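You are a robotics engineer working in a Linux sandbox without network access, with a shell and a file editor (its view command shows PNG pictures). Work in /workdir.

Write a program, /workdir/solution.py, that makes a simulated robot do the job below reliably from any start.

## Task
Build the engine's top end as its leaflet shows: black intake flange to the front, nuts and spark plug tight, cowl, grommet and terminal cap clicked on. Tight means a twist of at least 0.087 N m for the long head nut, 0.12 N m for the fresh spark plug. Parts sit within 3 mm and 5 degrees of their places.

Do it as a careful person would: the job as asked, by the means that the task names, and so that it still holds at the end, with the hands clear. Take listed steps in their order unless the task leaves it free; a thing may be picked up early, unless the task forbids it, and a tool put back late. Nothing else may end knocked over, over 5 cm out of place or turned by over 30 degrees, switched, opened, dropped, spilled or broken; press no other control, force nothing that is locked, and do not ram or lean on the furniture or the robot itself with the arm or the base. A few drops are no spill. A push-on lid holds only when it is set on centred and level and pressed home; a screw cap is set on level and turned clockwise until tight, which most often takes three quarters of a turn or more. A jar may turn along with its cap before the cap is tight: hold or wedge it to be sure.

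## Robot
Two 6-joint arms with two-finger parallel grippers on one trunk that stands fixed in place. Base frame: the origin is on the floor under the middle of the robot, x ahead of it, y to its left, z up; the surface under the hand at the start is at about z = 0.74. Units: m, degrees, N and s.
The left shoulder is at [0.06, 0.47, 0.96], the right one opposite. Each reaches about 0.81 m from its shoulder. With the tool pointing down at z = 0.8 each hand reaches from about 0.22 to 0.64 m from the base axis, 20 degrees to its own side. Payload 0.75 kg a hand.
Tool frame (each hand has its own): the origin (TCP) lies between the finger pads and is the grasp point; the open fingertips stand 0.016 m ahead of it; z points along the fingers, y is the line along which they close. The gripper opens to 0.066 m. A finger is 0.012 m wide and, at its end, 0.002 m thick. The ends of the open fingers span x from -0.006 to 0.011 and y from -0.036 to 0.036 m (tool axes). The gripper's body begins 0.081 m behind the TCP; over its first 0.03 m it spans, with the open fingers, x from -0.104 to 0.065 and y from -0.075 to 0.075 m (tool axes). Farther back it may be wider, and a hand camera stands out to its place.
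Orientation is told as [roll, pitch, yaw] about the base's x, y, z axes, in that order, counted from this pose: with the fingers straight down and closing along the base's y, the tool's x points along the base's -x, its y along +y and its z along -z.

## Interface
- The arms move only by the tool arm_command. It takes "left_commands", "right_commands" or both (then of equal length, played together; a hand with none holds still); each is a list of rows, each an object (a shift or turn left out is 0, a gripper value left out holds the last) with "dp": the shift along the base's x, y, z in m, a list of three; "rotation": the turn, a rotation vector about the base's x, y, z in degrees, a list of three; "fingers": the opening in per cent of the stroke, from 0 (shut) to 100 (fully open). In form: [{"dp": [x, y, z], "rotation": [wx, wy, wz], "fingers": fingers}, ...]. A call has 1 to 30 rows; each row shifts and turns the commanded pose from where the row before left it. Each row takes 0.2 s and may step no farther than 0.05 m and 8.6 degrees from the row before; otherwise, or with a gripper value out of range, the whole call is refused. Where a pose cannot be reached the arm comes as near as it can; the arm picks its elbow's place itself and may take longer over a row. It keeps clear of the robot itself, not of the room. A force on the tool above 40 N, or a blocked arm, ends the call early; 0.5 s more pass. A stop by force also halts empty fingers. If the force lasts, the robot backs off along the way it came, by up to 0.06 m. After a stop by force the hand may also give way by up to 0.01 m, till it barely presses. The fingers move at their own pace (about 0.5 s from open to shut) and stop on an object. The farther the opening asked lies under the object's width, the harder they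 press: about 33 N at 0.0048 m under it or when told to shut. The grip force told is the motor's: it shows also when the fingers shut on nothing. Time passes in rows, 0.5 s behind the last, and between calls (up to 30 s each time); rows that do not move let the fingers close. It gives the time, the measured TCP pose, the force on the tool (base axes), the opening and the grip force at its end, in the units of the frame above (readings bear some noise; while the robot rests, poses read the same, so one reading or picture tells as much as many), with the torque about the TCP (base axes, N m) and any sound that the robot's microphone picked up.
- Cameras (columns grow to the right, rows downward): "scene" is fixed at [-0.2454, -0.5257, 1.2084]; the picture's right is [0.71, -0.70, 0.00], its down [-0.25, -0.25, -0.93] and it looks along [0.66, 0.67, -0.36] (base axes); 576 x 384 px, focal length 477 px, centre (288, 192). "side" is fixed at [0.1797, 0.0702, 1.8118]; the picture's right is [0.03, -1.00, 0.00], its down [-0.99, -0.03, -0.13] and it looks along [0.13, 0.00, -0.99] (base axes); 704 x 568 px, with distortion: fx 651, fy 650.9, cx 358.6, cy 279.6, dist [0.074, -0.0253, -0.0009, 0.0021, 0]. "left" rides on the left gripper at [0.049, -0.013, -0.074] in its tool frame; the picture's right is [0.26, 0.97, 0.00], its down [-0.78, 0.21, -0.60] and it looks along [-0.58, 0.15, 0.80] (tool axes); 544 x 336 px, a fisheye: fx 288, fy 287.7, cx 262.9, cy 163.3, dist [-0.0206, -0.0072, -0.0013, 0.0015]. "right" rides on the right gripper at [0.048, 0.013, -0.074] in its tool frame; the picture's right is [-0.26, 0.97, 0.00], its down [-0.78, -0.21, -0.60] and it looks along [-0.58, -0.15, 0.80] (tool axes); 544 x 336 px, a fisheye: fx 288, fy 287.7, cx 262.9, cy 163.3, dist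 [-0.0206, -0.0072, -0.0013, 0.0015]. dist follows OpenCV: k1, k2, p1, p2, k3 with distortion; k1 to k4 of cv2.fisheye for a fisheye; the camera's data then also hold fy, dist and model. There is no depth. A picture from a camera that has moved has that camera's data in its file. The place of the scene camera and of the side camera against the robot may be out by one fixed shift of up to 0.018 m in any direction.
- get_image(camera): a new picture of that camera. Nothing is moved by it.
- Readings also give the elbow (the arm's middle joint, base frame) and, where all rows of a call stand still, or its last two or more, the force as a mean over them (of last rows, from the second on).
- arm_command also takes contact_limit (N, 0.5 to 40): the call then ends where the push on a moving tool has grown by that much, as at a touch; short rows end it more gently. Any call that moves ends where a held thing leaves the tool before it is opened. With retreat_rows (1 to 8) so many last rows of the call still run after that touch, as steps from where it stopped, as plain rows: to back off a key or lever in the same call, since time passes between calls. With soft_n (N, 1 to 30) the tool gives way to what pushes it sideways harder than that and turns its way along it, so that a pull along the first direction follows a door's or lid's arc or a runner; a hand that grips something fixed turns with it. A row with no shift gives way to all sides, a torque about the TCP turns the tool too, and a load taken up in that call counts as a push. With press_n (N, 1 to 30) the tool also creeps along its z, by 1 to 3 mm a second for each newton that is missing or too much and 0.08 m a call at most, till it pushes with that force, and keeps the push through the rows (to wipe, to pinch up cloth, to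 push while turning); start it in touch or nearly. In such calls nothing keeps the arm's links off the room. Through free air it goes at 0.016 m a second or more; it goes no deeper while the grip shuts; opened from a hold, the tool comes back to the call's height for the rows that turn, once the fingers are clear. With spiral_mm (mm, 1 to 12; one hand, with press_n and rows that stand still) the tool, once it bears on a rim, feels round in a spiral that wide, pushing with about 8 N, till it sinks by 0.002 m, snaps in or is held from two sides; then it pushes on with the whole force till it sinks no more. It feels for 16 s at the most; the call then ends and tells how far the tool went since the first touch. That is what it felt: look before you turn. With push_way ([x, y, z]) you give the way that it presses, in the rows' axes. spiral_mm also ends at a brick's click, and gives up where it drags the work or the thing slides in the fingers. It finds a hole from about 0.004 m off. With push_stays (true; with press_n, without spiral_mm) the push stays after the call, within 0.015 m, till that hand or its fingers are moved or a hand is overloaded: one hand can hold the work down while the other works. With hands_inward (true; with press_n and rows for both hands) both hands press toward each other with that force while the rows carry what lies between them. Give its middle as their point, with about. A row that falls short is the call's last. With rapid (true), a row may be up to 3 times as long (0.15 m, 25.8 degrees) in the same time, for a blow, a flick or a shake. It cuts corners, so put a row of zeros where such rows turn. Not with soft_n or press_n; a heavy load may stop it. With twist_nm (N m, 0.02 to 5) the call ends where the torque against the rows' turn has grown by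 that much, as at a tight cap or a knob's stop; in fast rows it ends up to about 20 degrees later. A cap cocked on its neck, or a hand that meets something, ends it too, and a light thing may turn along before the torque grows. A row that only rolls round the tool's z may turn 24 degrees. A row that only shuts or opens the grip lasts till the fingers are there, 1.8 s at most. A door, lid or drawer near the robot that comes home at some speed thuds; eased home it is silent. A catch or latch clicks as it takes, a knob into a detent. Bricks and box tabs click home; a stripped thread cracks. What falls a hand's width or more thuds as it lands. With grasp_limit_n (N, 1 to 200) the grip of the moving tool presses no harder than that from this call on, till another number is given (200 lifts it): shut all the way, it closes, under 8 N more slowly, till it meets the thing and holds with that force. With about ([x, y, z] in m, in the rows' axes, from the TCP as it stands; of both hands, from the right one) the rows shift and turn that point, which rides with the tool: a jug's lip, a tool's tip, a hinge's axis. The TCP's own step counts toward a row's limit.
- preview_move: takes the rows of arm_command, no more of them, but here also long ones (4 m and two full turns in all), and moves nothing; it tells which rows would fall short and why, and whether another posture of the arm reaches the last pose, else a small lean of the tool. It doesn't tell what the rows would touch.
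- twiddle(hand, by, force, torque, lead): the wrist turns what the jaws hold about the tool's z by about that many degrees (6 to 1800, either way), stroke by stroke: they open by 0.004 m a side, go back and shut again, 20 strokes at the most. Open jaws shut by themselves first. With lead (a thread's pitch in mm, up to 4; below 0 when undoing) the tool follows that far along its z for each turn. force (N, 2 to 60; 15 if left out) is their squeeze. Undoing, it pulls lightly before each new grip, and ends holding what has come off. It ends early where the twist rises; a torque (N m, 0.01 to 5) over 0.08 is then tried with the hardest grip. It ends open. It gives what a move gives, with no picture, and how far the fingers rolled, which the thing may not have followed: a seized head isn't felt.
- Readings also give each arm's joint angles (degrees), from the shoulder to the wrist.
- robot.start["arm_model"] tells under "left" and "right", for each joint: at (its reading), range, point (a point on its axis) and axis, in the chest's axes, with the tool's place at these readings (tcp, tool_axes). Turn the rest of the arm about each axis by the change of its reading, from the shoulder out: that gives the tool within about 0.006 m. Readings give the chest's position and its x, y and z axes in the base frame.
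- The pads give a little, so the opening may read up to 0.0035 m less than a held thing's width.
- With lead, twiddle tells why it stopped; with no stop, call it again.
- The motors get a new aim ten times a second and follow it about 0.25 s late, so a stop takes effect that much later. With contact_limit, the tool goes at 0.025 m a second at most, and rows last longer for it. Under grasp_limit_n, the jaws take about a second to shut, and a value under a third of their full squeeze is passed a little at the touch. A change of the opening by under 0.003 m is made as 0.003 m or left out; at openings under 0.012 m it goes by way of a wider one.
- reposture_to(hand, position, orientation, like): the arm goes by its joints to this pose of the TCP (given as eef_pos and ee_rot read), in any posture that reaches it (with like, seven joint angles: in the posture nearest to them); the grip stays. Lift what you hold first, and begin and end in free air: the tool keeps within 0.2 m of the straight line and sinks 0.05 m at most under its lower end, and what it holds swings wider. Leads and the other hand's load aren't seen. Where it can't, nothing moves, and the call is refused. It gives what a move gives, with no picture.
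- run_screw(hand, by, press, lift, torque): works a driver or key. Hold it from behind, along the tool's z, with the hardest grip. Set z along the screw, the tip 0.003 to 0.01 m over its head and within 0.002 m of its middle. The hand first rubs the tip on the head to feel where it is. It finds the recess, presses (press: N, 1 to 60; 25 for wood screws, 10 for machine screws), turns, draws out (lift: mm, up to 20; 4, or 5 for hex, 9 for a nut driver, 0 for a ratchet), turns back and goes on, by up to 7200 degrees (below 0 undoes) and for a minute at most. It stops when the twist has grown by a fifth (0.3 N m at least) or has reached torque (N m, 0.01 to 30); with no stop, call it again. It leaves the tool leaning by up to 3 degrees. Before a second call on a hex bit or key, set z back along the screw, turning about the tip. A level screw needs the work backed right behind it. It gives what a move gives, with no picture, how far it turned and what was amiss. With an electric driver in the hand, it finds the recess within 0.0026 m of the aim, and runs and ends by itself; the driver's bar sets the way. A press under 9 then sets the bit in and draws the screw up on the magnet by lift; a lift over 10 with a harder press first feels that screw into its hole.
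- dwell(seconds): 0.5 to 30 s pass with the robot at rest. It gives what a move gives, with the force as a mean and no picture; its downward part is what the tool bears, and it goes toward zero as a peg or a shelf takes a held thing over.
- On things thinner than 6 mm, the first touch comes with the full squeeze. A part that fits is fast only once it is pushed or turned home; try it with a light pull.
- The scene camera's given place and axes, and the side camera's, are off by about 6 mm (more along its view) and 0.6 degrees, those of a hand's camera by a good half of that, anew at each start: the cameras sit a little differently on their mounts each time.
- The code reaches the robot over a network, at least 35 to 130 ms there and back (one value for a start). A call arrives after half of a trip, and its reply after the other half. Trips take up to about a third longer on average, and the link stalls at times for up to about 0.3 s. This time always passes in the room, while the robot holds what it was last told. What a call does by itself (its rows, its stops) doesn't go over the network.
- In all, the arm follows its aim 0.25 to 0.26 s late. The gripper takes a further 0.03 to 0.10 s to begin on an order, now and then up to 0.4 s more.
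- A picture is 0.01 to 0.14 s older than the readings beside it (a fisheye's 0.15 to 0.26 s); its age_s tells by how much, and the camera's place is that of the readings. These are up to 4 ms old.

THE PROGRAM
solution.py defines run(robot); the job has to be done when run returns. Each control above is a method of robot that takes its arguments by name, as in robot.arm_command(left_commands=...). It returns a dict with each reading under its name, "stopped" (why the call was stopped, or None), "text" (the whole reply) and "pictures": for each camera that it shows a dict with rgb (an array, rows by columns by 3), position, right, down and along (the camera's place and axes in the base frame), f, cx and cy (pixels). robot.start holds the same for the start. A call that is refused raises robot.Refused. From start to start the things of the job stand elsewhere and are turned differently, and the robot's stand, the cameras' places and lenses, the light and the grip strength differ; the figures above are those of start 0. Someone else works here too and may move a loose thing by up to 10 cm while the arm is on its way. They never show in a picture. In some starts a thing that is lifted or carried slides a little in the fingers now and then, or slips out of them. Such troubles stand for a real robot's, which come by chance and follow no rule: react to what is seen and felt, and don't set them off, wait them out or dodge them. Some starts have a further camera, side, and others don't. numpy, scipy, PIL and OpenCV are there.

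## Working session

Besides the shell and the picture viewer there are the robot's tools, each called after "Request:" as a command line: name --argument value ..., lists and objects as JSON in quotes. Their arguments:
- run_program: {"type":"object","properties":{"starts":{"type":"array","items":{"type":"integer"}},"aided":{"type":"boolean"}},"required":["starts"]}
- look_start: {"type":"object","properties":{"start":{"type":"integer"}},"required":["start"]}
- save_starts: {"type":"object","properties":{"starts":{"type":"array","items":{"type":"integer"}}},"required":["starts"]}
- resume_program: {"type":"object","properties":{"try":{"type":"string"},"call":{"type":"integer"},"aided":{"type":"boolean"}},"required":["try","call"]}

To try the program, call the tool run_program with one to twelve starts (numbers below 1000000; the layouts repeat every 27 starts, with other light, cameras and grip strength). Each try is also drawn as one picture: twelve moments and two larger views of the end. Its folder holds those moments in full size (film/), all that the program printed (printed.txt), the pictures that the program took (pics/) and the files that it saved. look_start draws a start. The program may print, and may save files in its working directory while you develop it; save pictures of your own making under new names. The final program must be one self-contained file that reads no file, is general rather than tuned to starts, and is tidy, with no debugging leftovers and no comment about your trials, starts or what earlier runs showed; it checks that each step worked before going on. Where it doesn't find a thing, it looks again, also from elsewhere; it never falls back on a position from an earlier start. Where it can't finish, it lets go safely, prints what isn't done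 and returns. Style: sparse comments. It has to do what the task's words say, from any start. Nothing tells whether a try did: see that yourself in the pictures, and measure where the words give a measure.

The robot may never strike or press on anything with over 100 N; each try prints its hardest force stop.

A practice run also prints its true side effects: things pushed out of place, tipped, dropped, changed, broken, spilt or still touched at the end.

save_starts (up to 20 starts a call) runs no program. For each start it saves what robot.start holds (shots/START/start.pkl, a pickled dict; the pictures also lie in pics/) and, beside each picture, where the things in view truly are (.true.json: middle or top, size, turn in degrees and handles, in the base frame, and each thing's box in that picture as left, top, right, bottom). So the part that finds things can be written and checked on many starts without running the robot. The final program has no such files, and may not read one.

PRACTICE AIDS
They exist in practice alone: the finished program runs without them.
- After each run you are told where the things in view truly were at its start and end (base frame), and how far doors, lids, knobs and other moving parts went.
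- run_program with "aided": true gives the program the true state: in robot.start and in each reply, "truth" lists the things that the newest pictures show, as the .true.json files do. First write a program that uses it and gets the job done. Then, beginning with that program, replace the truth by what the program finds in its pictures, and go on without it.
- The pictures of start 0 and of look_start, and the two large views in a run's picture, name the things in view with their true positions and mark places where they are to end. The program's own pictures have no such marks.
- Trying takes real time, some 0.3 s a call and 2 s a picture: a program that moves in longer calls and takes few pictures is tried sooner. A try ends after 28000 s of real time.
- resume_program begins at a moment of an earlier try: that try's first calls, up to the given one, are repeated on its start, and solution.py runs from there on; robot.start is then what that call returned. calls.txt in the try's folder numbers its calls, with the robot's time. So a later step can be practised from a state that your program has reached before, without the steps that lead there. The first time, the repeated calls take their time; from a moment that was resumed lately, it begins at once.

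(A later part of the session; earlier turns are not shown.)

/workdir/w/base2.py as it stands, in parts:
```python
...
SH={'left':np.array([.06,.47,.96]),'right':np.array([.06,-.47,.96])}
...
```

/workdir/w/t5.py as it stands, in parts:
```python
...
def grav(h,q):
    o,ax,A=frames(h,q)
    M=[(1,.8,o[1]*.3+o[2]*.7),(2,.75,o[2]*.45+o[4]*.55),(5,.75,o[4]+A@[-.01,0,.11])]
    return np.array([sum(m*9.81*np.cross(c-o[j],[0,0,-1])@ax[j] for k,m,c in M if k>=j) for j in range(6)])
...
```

Request:
run_program --starts '[0,5,26]' --aided true

```text
start 0: the program ran to its end; ended at 310 s after 310 calls; force stops 0; side effects: none; picture: runs/009_start0/film.png
truly, at the start (base frame, m): base gasket middle [0.305, 0.3, 0.756], turned -90.0 degrees; cylinder barrel middle [0.309, 0.404, 0.764], turned -166.0 degrees; copper head gasket middle [0.304, 0.21, 0.756], turned -88.0 degrees; cylinder head middle [0.531, 0.213, 0.754], turned 114.0 degrees; head washer middle [0.281, -0.141, 0.747], turned -85.0 degrees; head washer middle [0.285, -0.173, 0.756], turned -90.0 degrees; head washer middle [0.284, -0.205, 0.747], turned -88.0 degrees; head washer middle [0.285, -0.251, 0.751], turned -88.0 degrees; long head nut middle [0.427, -0.07, 0.748], turned -81.0 degrees; long head nut middle [0.264, -0.065, 0.748], turned -127.0 degrees; long head nut middle [0.351, -0.142, 0.748], turned -102.0 degrees; long head nut middle [0.319, -0.155, 0.748], turned -92.0 degrees; fresh spark plug middle [0.415, -0.12, 0.767], turned -90.0 degrees; red cowl middle [0.45, -0.223, 0.761], turned 48.0 degrees; cowl grommet middle [0.507, -0.106, 0.747], turned -97.0 degrees; terminal cap middle [0.56, -0.138, 0.756], turned -68.0 degrees
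truly, at the end (base frame, m): base gasket middle [0.305, 0.3, 0.756], turned -90.0 degrees; cylinder barrel middle [0.309, 0.404, 0.764], turned -166.0 degrees; copper head gasket middle [0.304, 0.21, 0.756], turned -88.0 degrees; cylinder head middle [0.531, 0.213, 0.754], turned 114.0 degrees; head washer middle [0.281, -0.141, 0.747], turned -85.0 degrees; head washer middle [0.285, -0.173, 0.756], turned -90.0 degrees; head washer middle [0.284, -0.205, 0.747], turned -88.0 degrees; head washer middle [0.285, -0.251, 0.751], turned -88.0 degrees; long head nut middle [0.427, -0.07, 0.748], turned -81.0 degrees; long head nut middle [0.264, -0.065, 0.748], turned -127.0 degrees; long head nut middle [0.351, -0.142, 0.748], turned -102.0 degrees; long head nut middle [0.319, -0.155, 0.748], turned -92.0 degrees; fresh spark plug middle [0.415, -0.12, 0.767], turned -90.0 degrees; red cowl middle [0.45, -0.223, 0.761], turned 48.0 degrees; cowl grommet middle [0.507, -0.106, 0.747], turned -97.0 degrees; terminal cap middle [0.56, -0.138, 0.756], turned -68.0 degrees

start 5: the program ran to its end; ended at 293 s after 310 calls; force stops 0; side effects: none; picture: runs/009_start5/film.png
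truly, at the start (base frame, m): base gasket middle [0.305, 0.25, 0.756], turned -90.0 degrees; cylinder barrel middle [0.423, 0.116, 0.764], turned 26.0 degrees; copper head gasket middle [0.305, 0.16, 0.756], turned -90.0 degrees; cylinder head middle [0.513, 0.237, 0.754], turned 164.0 degrees; head washer middle [0.285, -0.179, 0.756], turned -90.0 degrees; head washer middle [0.285, -0.223, 0.756], turned -90.0 degrees; head washer middle [0.285, -0.267, 0.756], turned -90.0 degrees; head washer middle [0.285, -0.311, 0.756], turned -90.0 degrees; long head nut middle [0.364, -0.19, 0.748], turned -111.0 degrees; long head nut middle [0.374, -0.107, 0.748], turned -95.0 degrees; long head nut middle [0.273, -0.135, 0.748], turned -74.0 degrees; long head nut middle [0.348, -0.254, 0.745], turned 90.0 degrees; fresh spark plug middle [0.415, -0.199, 0.749], turned 177.0 degrees; red cowl middle [0.435, -0.299, 0.761], turned -77.0 degrees; cowl grommet middle [0.548, -0.117, 0.747], turned -99.0 degrees; terminal cap middle [0.485, -0.201, 0.749], turned -111.0 degrees
truly, at the end (base frame, m): base gasket middle [0.305, 0.25, 0.756], turned -90.0 degrees; cylinder barrel middle [0.423, 0.116, 0.764], turned 26.0 degrees; copper head gasket middle [0.305, 0.16, 0.756], turned -90.0 degrees; cylinder head middle [0.513, 0.237, 0.754], turned 164.0 degrees; head washer middle [0.285, -0.179, 0.756], turned -90.0 degrees; head washer middle [0.285, -0.223, 0.756], turned -90.0 degrees; head washer middle [0.285, -0.267, 0.756], turned -90.0 degrees; head washer middle [0.285, -0.311, 0.756], turned -90.0 degrees; long head nut middle [0.364, -0.19, 0.748], turned -111.0 degrees; long head nut middle [0.374, -0.107, 0.748], turned -95.0 degrees; long head nut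 middle [0.273, -0.135, 0.748], turned -74.0 degrees; long head nut middle [0.348, -0.254, 0.745], turned 90.0 degrees; fresh spark plug middle [0.415, -0.199, 0.749], turned 177.0 degrees; red cowl middle [0.435, -0.299, 0.761], turned -77.0 degrees; cowl grommet middle [0.548, -0.117, 0.747], turned -99.0 degrees; terminal cap middle [0.485, -0.201, 0.749], turned -111.0 degrees

start 26: the program ran to its end; ended at 301 s after 310 calls; force stops 0; side effects: none; picture: runs/009_start26/film.png
truly, at the start (base frame, m): base gasket middle [0.305, 0.35, 0.756], turned -90.0 degrees; cylinder barrel middle [0.43, 0.187, 0.764], turned 55.0 degrees; copper head gasket middle [0.305, 0.26, 0.756], turned -90.0 degrees; cylinder head middle [0.402, 0.383, 0.754], turned 115.0 degrees; head washer middle [0.285, -0.079, 0.756], turned -90.0 degrees; head washer middle [0.285, -0.123, 0.756], turned -90.0 degrees; head washer middle [0.281, -0.179, 0.747], turned -89.0 degrees; head washer middle [0.285, -0.211, 0.756], turned -90.0 degrees; long head nut middle [0.366, -0.082, 0.748], turned -99.0 degrees; long head nut middle [0.393, -0.017, 0.748], turned -67.0 degrees; long head nut middle [0.325, -0.152, 0.748], turned -84.0 degrees; long head nut middle [0.246, -0.205, 0.748], turned -106.0 degrees; fresh spark plug middle [0.415, -0.07, 0.767], turned -90.0 degrees; red cowl middle [0.423, -0.191, 0.761], turned -71.0 degrees; cowl grommet middle [0.579, -0.074, 0.747], turned -18.0 degrees; terminal cap middle [0.5, -0.131, 0.749], turned 76.0 degrees
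truly, at the end (base frame, m): base gasket middle [0.305, 0.35, 0.756], turned -90.0 degrees; cylinder barrel middle [0.43, 0.187, 0.764], turned 55.0 degrees; copper head gasket middle [0.305, 0.26, 0.756], turned -90.0 degrees; cylinder head middle [0.402, 0.383, 0.754], turned 115.0 degrees; head washer middle [0.285, -0.079, 0.756], turned -90.0 degrees; head washer middle [0.285, -0.123, 0.756], turned -90.0 degrees; head washer middle [0.281, -0.179, 0.747], turned -89.0 degrees; head washer middle [0.285, -0.211, 0.756], turned -90.0 degrees; long head nut middle [0.366, -0.082, 0.748], turned -99.0 degrees; long head nut middle [0.393, -0.017, 0.748], turned -67.0 degrees; long head nut middle [0.325, -0.152, 0.748], turned -84.0 degrees; long head nut middle [0.246, -0.205, 0.748], turned -106.0 degrees; fresh spark plug middle [0.415, -0.07, 0.767], turned -90.0 degrees; red cowl middle [0.423, -0.191, 0.761], turned -71.0 degrees; cowl grommet middle [0.579, -0.074, 0.747], turned -18.0 degrees; terminal cap middle [0.5, -0.131, 0.749], turned 76.0 degrees
```

```bash
cd /workdir; cat > w/t7.py <<'EOF'
exec(open('w/t5.py').read().split("def run")[0])
for st in (0,5,26):
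  log=pickle.load(open('runs/009_start%d/log.pkl'%st,'rb'))
  for h in SH:
    L=[l for l in log if l[0]==h]
    lag=np.degrees([l[5]-l[4] for l in L]); G=np.array([grav(h,l[5]) for l in L]); sg=np.array([l[2] for l in L]); a=np.array([l[3] for l in L])
    s=''
    for j in range(6):
        A=np.c_[np.ones(len(L)),G[:,j],-sg[:,j],-sg[:,j]*np.abs(G[:,j])]; k=a<1
        c=np.linalg.solve(A[k].T@A[k]+np.diag([1e-3,.05,1e-3,.05]),A[k].T@lag[k,j]); r=lag[:,j]-A@c
        s+=' | %s sd %.2f big %.2f'%(c,r[k].std(),(r*sg[:,j])[~k].mean())
    print(st,h,s)
print(np.abs(G).max(0),G.mean(0))
for l in L[:28]: print(l[1],l[2][0],l[3],np.degrees(l[5]-l[4]),np.degrees(l[5]),l[8],l[6])
EOF
python3 w/t7.py
```

```text
0 left  | [0.02 0.   0.11 0.  ] sd 0.10 big 0.02 | [0.24 0.12 0.22 0.08] sd 0.09 big -0.01 | [-0.4   0.24  0.33  0.02] sd 0.13 big 0.01 | [0.07 0.86 0.13 0.31] sd 0.29 big -0.03 | [ 0.06  0.32  0.18 -0.06] sd 0.18 big -0.16 | [-0.1  -0.78  0.02  1.23] sd 0.33 big -0.09
0 right  | [0.01 0.   0.13 0.  ] sd 0.13 big -0.02 | [0.14 0.15 0.16 0.09] sd 0.09 big -0.04 | [ 2.12 -0.48  2.   -0.45] sd 0.15 big -0.06 | [0.01 0.58 0.07 0.41] sd 0.40 big -0.09 | [ 0.02  0.21  0.27 -0.23] sd 0.19 big 0.01 | [-0.07  2.81  0.05  1.48] sd 0.47 big -0.00
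5 left  | [-0.06  0.    0.12  0.  ] sd 0.12 big -0.00 | [0.23 0.11 0.27 0.07] sd 0.11 big -0.03 | [ 0.54  0.   -0.98  0.4 ] sd 0.18 big -0.06 | [ 0.09  1.3   0.18 -0.33] sd 0.34 big -0.10 | [ 0.12 -0.08  0.15  0.07] sd 0.18 big -0.05 | [-0.16  0.96  0.05 -0.22] sd 0.39 big -0.01
5 right  | [0.07 0.   0.1  0.  ] sd 0.16 big 0.00 | [-0.01  0.17  0.13  0.09] sd 0.13 big 0.01 | [-0.9   0.37 -1.61  0.54] sd 0.17 big -0.01 | [-0.01  0.82  0.03  0.68] sd 0.52 big -0.01 | [ 0.11  0.06  0.5  -0.66] sd 0.20 big -0.03 | [ 0.02 -2.2   0.03 -1.55] sd 0.59 big -0.08
26 left  | [0.01 0.   0.08 0.  ] sd 0.10 big -0.06 | [0.14 0.12 0.32 0.06] sd 0.09 big -0.05 | [-0.67  0.33 -2.6   0.86] sd 0.14 big -0.03 | [ 0.02  1.23  0.29 -0.74] sd 0.31 big 0.15 | [ 0.04  0.2   0.15 -0.03] sd 0.16 big -0.15 | [-0.01  0.23 -0.02  1.02] sd 0.38 big -0.26
26 right  | [-0.05  0.    0.14  0.  ] sd 0.13 big 0.04 | [0.24 0.13 0.19 0.08] sd 0.11 big -0.06 | [ 2.99 -0.74 -0.09  0.14] sd 0.16 big -0.05 | [ 0.1   0.95  0.46 -1.26] sd 0.36 big -0.11 | [-0.02  0.38  0.25 -0.02] sd 0.21 big -0.01 | [-0.12 -2.77 -0.06 -1.65] sd 0.43 big 0.00
[0.   6.32 3.65 0.31 0.63 0.04] [0.   4.16 3.55 0.01 0.35 0.01]
1 1.0 2.5 [-0.17  1.76 -0.07 -0.2  -0.17  0.01] [43.98 10.2  94.36 -9.1  64.46 40.01] [44.0, 10.2, 0.0, 94.3, -9.1, 64.6, 40.0] [3.1, 2.9, -0.3]
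1 1.0 0.3 [-0.05  1.67  0.06 -0.29 -0.41  0.12] [44.39  9.81 94.8  -8.9  64.53 40.43] [44.4, 9.8, 0.0, 94.7, -8.9, 64.6, 40.3] [4.8, 3.5, 0.4]
1 1.0 0.3 [-0.25  1.75 -0.17  0.11 -0.18 -0.19] [44.5   9.59 94.86 -8.2  65.05 40.41] [44.5, 9.6, 0.0, 94.8, -8.1, 65.1, 40.3] [2.2, 3.1, -0.6]
1 1.0 0.2 [-0.11  1.7  -0.11 -0.02 -0.05 -0.09] [44.83  9.34 95.12 -8.13 65.38 40.71] [44.9, 9.4, 0.0, 95.1, -8.1, 65.5, 40.7] [2.7, 3.6, 0.7]
1 1.0 0.1 [-0.14  1.62 -0.13  0.07 -0.06 -0.02] [44.9   9.16 95.2  -7.94 65.47 40.88] [44.9, 9.2, 0.0, 95.2, -7.8, 65.5, 40.7] [2.7, 3.1, -0.4]
1 1.0 0.1 [-0.18  1.52  0.11  0.04 -0.23 -0.17] [44.97  8.96 95.54 -7.87 65.4  40.84] [45.0, 9.0, 0.0, 95.5, -7.9, 65.5, 40.8] [3.3, 2.8, -0.7]
1 1.0 0.1 [-0.13  1.53  0.13 -0.09 -0.34 -0.1 ] [45.12  8.87 95.66 -7.9  65.39 41.  ] [45.1, 8.9, 0.0, 95.5, -7.9, 65.5, 40.9] [3.2, 3.2, -0.5]
1 -1.0 2.5 [0.2  0.19 1.06 0.29 0.32 0.03] [ 41.35  11.63  92.49 -11.62  61.95  37.03] [41.3, 11.6, 0.0, 92.4, -11.5, 62.1, 36.9] [-3.8, -2.7, -1.1]
1 -1.0 0.3 [0.25 0.37 0.75 0.24 0.48 0.14] [ 41.1   12.11  91.88 -11.97  61.81  36.84] [41.1, 12.1, 0.0, 91.9, -12.0, 61.9, 36.8] [-2.4, -2.8, -0.5]
1 -1.0 0.3 [0.29 0.32 0.76 0.09 0.48 0.41] [ 40.84  12.36  91.6  -12.42  61.51  36.82] [40.8, 12.4, 0.0, 91.6, -12.4, 61.6, 36.8] [-3.0, -2.7, 0.0]
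1 -1.0 0.2 [0.23 0.36 0.68 0.3  0.58 0.35] [ 40.58  12.6   91.32 -12.41  61.41  36.56] [40.6, 12.6, 0.0, 91.3, -12.4, 61.5, 36.5] [-3.1, -2.7, -1.2]
1 -1.0 0.1 [0.32 0.25 0.74 0.05 0.21 0.15] [ 40.57  12.59  91.27 -12.76  60.94  36.25] [40.5, 12.6, 0.0, 91.2, -12.7, 61.0, 36.2] [-2.3, -1.5, 0.2]
1 -1.0 0.1 [0.22 0.27 0.82 0.17 0.18 0.17] [ 40.37  12.71  91.25 -12.74  60.81  36.17] [40.4, 12.7, 0.0, 91.2, -12.7, 60.9, 36.1] [-3.6, -2.5, -0.6]
1 -1.0 0.1 [0.22 0.27 0.94 0.22 0.18 0.12] [ 40.27  12.81  91.27 -12.79  60.71  36.02] [40.3, 12.9, 0.0, 91.2, -12.7, 60.8, 36.0] [-2.9, -2.4, -0.8]
2 1.0 2.5 [-0.32  1.61 -0.18 -0.2   0.03 -0.41] [ 25.56   4.14 105.29  19.98  48.56 -38.94] [25.6, 4.2, 0.0, 105.2, 19.9, 48.7, -38.9] [4.2, 2.0, -0.4]
2 1.0 0.3 [-0.12  1.61 -0.17 -0.44 -0.03  0.05] [ 26.06   3.83 105.59  20.04  48.8  -38.18] [26.0, 3.9, 0.0, 105.5, 20.0, 48.9, -38.3] [3.6, 1.3, 0.1]
2 1.0 0.3 [-0.27  1.38  0.24 -0.12 -0.33 -0.22] [ 26.22   3.3  106.3   20.66  48.8  -38.15] [26.2, 3.3, 0.0, 106.3, 20.6, 48.9, -38.2] [3.4, 1.4, -0.1]
2 1.0 0.2 [-0.16  1.54  0.09 -0.31 -0.19 -0.05] [ 26.52   3.26 106.35  20.66  49.14 -37.77] [26.5, 3.3, 0.0, 106.3, 20.6, 49.2, -37.7] [2.7, 2.4, -0.3]
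2 1.0 0.1 [-0.2   1.4   0.07 -0.35 -0.22 -0.01] [ 26.58   3.02 106.44  20.73  49.22 -37.64] [26.6, 3.0, 0.0, 106.4, 20.6, 49.2, -37.6] [4.3, 1.0, 0.1]
2 1.0 0.1 [-0.13  1.47 -0.01 -0.51 -0.12  0.19] [ 26.75   2.99 106.46  20.66  49.42 -37.34] [26.8, 3.0, 0.0, 106.4, 20.6, 49.5, -37.3] [2.5, 2.2, -0.8]
2 1.0 0.1 [-0.07  1.57 -0.09 -0.51 -0.19  0.24] [ 26.91   2.99 106.47  20.77  49.44 -37.18] [26.9, 3.0, 0.0, 106.4, 20.6, 49.5, -37.1] [3.9, 1.7, -0.8]
2 -1.0 2.5 [ 0.07  0.11  1.01  0.16  0.37 -0.31] [ 22.95   5.63 103.48  17.34  45.9  -41.84] [22.9, 5.6, 0.0, 103.5, 17.3, 45.9, -41.8] [-3.6, -2.5, 0.3]
2 -1.0 0.3 [ 0.33  0.31  0.69 -0.27  0.46  0.3 ] [ 22.91   6.13 102.86  16.61  45.7  -41.52] [22.9, 6.1, 0.0, 102.8, 16.6, 45.7, -41.5] [-3.9, -1.3, -0.8]
2 -1.0 0.3 [ 0.13  0.26  0.75  0.21  0.52 -0.3 ] [ 22.41   6.39 102.61  16.79  45.45 -42.42] [22.4, 6.4, 0.0, 102.6, 16.7, 45.5, -42.4] [-3.5, -1.2, -0.4]
2 -1.0 0.2 [ 0.09  0.23  0.85  0.29  0.41 -0.13] [ 22.17   6.56 102.52  16.67  45.14 -42.46] [22.2, 6.6, 0.0, 102.5, 16.6, 45.2, -42.4] [-4.4, -1.4, -0.9]
2 -1.0 0.1 [ 0.23  0.19  0.83 -0.18  0.44  0.13] [ 22.21   6.62 102.4   16.09  45.08 -42.29] [22.2, 6.7, 0.0, 102.4, 16.1, 45.1, -42.4] [-3.8, -1.1, 0.1]
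2 -1.0 0.1 [ 0.15  0.37  0.52  0.03  0.61 -0.06] [ 22.03   6.9  101.98  16.21  45.14 -42.58] [22.1, 6.9, 0.0, 102.0, 16.1, 45.1, -42.6] [-3.7, -0.3, -2.3]
2 -1.0 0.1 [ 0.12  0.41  0.55  0.08  0.57 -0.14] [ 21.9    7.03 101.92  16.16  45.   -42.76] [21.9, 7.0, 0.0, 101.9, 16.1, 45.1, -42.8] [-4.4, -1.6, -0.5]
```

```bash
cd /workdir; ls; ls w; cat w/base2.py; cat w/mont.py; cat w/tr.py
```

```text
pics
runs
shots
solution.py
start0
w
a.png
b.png
base0.py
base1.py
base2.py
cal.pkl
eng.pkl
fit0.py
kin.py
m.png
m1.png
m2.png
mask.pkl
mont.py
t1.py
t2.py
t3.py
t4.py
t5.py
t6.py
t7.py
tr.py
import numpy as np, cv2, pickle, time
from scipy.spatial.transform import Rotation as Rot
np.set_printoptions(precision=4,suppress=True,linewidth=200)
R0=np.diag([-1.,1.,-1.])
def rot_of(rpy): return Rot.from_euler('xyz',rpy,degrees=True).as_matrix()@R0
def rpy_of(R): return Rot.from_matrix(R@R0).as_euler('xyz',degrees=True)
def Rx(a): c,s=np.cos(a),np.sin(a); return np.array([[1,0,0],[0,c,-s],[0,s,c]])
def Ry(a): c,s=np.cos(a),np.sin(a); return np.array([[c,0,s],[0,1,0],[-s,0,c]])
def Rz(a): c,s=np.cos(a),np.sin(a); return np.array([[c,-s,0],[s,c,0],[0,0,1]])
SH={'left':np.array([.06,.47,.96]),'right':np.array([.06,-.47,.96])}
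SG={'left':-1,'right':1}
UP=np.array([.05955,0,.3]); FORE=.3; HAND=.19972
def fk(h,q):
    g=SG[h]
    A=Rz(g*q[0])@Ry(q[1]); p=SH[h]+A@UP
    A=A@Ry(q[2]); p=p+A[:,2]*FORE
    A=A@Rz(g*q[3])@Ry(q[4])@Rz(g*q[5])
    return p+A[:,2]*HAND,A
def ik(h,p,R):
    g=SG[h]; w=np.array(p)-R[:,2]*HAND-SH[h]
    az=np.arctan2(w[1],w[0]); r=np.hypot(w[0],w[1]); d=np.linalg.norm(w); L=np.linalg.norm(UP); b=np.arctan2(UP[0],UP[2])
    c=(d*d-L*L-FORE**2)/(2*L*FORE)
    if abs(c)>1: return None
    e=np.arccos(c)
    q1=np.arctan2(r,w[2])-np.arctan2(FORE*np.sin(e),L+FORE*np.cos(e))-b
    q2=e+b
    M=(Rz(az)@Ry(q1+q2)).T@R
    q4=np.arccos(np.clip(M[2,2],-1,1)); q3=np.arctan2(M[1,2],M[0,2]); q5=np.arctan2(M[2,1],-M[2,0])
    if abs(q3)>np.pi/2+.3:
        q3-=np.pi*np.sign(q3); q5-=np.pi*np.sign(q5); q4=-q4
    return np.array([g*az,q1,q2,g*q3,q4,g*q5])
def tool(az,tilt,roll=0):
    return Rz(np.radians(az))@Ry(-np.radians(tilt))@Rz(np.radians(roll))@R0
def azim(h,p): return np.degrees(np.arctan2(p[1]-SH[h][1],p[0]-SH[h][0]))

LO=np.radians([-170,-100,28,-170,10,-170]); HI=np.radians([170,66,170,170,122,170])
def okq(q): return q is not None and np.all(q>=LO) and np.all(q<=HI)
class Bot:
    def __init__(s,robot):
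        s.r=robot; s.last=dict(robot.start); s.n=0
        s.qc={h:s.q(h) for h in SH}
    def pose(s,h):
        return np.array(s.last[h+'_eef_pos']),rot_of(s.last[h+'_ee_rot'])
    def q(s,h): return ik(h,*s.pose(h))
    def sync(s,h,p,R):
        q=ik(h,p,R)
        s.last=s.r.reposture_to(hand=h,position=list(p),orientation=list(rpy_of(R)),like=list(np.insert(np.degrees(q),2,0))); s.qc[h]=q
    def play(s,h,qs,fingers=None,**kw):
        rows=[];p0,Ra=fk(h,s.qc[h])
        for q in qs:
            p,R=fk(h,q)
            rows.append(dict(dp=list(p-p0),rotation=list(Rot.from_matrix(R@Ra.T).as_rotvec(degrees=True)))); p0,Ra=p,R
        if fingers is not None: rows[0]['fingers']=fingers
        while rows:
            s.last=s.r.arm_command(**{h+'_commands':rows[:30]},**kw); rows=rows[30:]
            odd=[k for k in s.last if k not in s.r.start and 'allow a turn' not in k and k!='truth']
            if odd: print('NOTE',{k:s.last[k] for k in odd})
            if s.last['stopped'] or 'short' in s.last['text']:
                print('STOP',s.last['stopped']); s.qc[h]=s.q(h); return False
        s.qc[h]=np.array(qs[-1]); return True
    def goq(s,h,q,n=1,**kw):
        q0=s.qc[h]
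        while True:
            qs=[q0+(q-q0)*i/n for i in range(n+1)]; P=[fk(h,x) for x in qs]
            if all(np.linalg.norm(a[0]-b[0])<.035 and np.trace(a[1].T@b[1])>1+2*np.cos(np.radians(8)) for a,b in zip(P,P[1:])) and np.abs(q-q0).max()/n<np.radians(9): break
            n+=1
        return s.play(h,qs[1:],**kw)
    def line(s,h,p,Rb=None,step=0.02,**kw):
        p0,Ra=fk(h,s.qc[h]); Rb=Ra if Rb is None else Rb
        w=Rot.from_matrix(Rb@Ra.T).as_rotvec(); d=np.array(p)-p0
        n=int(max(1,np.ceil(np.linalg.norm(d)/step),np.ceil(np.degrees(np.linalg.norm(w))/6)))
        qs=[ik(h,p0+d*i/n,Rot.from_rotvec(w*i/n).as_matrix()@Ra) for i in range(1,n+1)]
        if any(q is None for q in qs): print('LINE UNREACHABLE'); return False
        return s.play(h,qs,**kw)
    def go(s,h,p,R,corr=1,**kw):
        q=ik(h,p,R)
        if not okq(q):
            print('UNREACHABLE',h,p,None if q is None else np.degrees(q).round()); return False
        if not s.goq(h,q+np.radians([0,-1.1,-.4,0,0,0]),**kw): return False
        for i in range(corr): s.goq(h,s.qc[h]+q-s.q(h))
        return True
    def pic(s,cam,name):
        s.r.dwell(seconds=0.5)
        r=s.r.get_image(camera=cam)
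        pickle.dump({**s.last,**r,'qc':dict(s.qc)},open('%02d_%s.pkl'%(s.n,name),'wb'))
        s.n+=1
        return r
def view(b,h,t,back,up,tilt,daz=0,roll=0,name='v'):
    az=azim(h,t)+daz; a=np.radians(az)
    p=np.array(t,float)+[-back*np.cos(a),-back*np.sin(a),up]
    if b.go(h,p,tool(az,tilt,roll)) and name: b.pic(h,name)
import sys, cv2, numpy as np
def mont(files, cols, out, scale=1.0, labels=None):
    ims=[cv2.imread(f) if isinstance(f,str) else f for f in files]
    ims=[cv2.resize(i,None,fx=scale,fy=scale,interpolation=cv2.INTER_AREA if scale<1 else cv2.INTER_CUBIC) for i in ims]
    h=max(i.shape[0] for i in ims); w=max(i.shape[1] for i in ims)
    rows=(len(ims)+cols-1)//cols
    M=np.zeros((rows*h,cols*w,3),np.uint8)
    for k,i in enumerate(ims):
        r,c=divmod(k,cols)
        M[r*h:r*h+i.shape[0],c*w:c*w+i.shape[1]]=i
        if labels: cv2.putText(M,str(labels[k]),(c*w+4,r*h+16),cv2.FONT_HERSHEY_SIMPLEX,0.55,(0,255,255),2)
    cv2.imwrite(out,M)
import pickle,glob
def ld(f):
    r=pickle.load(open(f,'rb')); c=list(r['pictures'])[0]
    return r,c,r['pictures'][c]
def im(f,rot=True):
    r,c,p=ld(f); a=np.ascontiguousarray(p['rgb'][:,:,::-1])
    return np.ascontiguousarray(a[::-1,::-1]) if rot and c in('left','right') else a
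def show(run,idx,cols=3,scale=1.0,out='w/m.png',rot=True):
    fs=[sorted(glob.glob('runs/%03d_*/%02d_*.pkl'%(run,i))+glob.glob('runs/%03d_*/%03d_*.pkl'%(run,i)))[0] for i in idx]
    mont([im(f,rot) for f in fs],cols,out,scale,[f.split('/')[-1][:-4] for f in fs])
def crops(run,idx,box,cols=4,scale=2.0,out='w/m.png'):
    fs=[sorted(glob.glob('runs/%03d_*/%02d_*.pkl'%(run,i))+glob.glob('runs/%03d_*/%03d_*.pkl'%(run,i)))[0] for i in idx]
    ims=[]
    for f in fs:
        a=im(f); x0,y0,x1,y1=box
        if ld(f)[1]=='right': x0,x1=x0-40,x1-40
        ims.append(a[y0:y1,x0:x1])
    mont(ims,cols,out,scale,[f.split('/')[-1][:-4] for f in fs])
import json,glob,os
def truth(i):
    T={}
    for c in ['side','scene','left','right']:
        f='shots/%d/pics/000_%s.true.json'%(i,c)
        if not os.path.exists(f): continue
        for t in json.load(open(f))['things']:
            T[(t['name'],tuple(t['centre']))]=t
    return sorted(T.values(),key=lambda t:t['name'])
```

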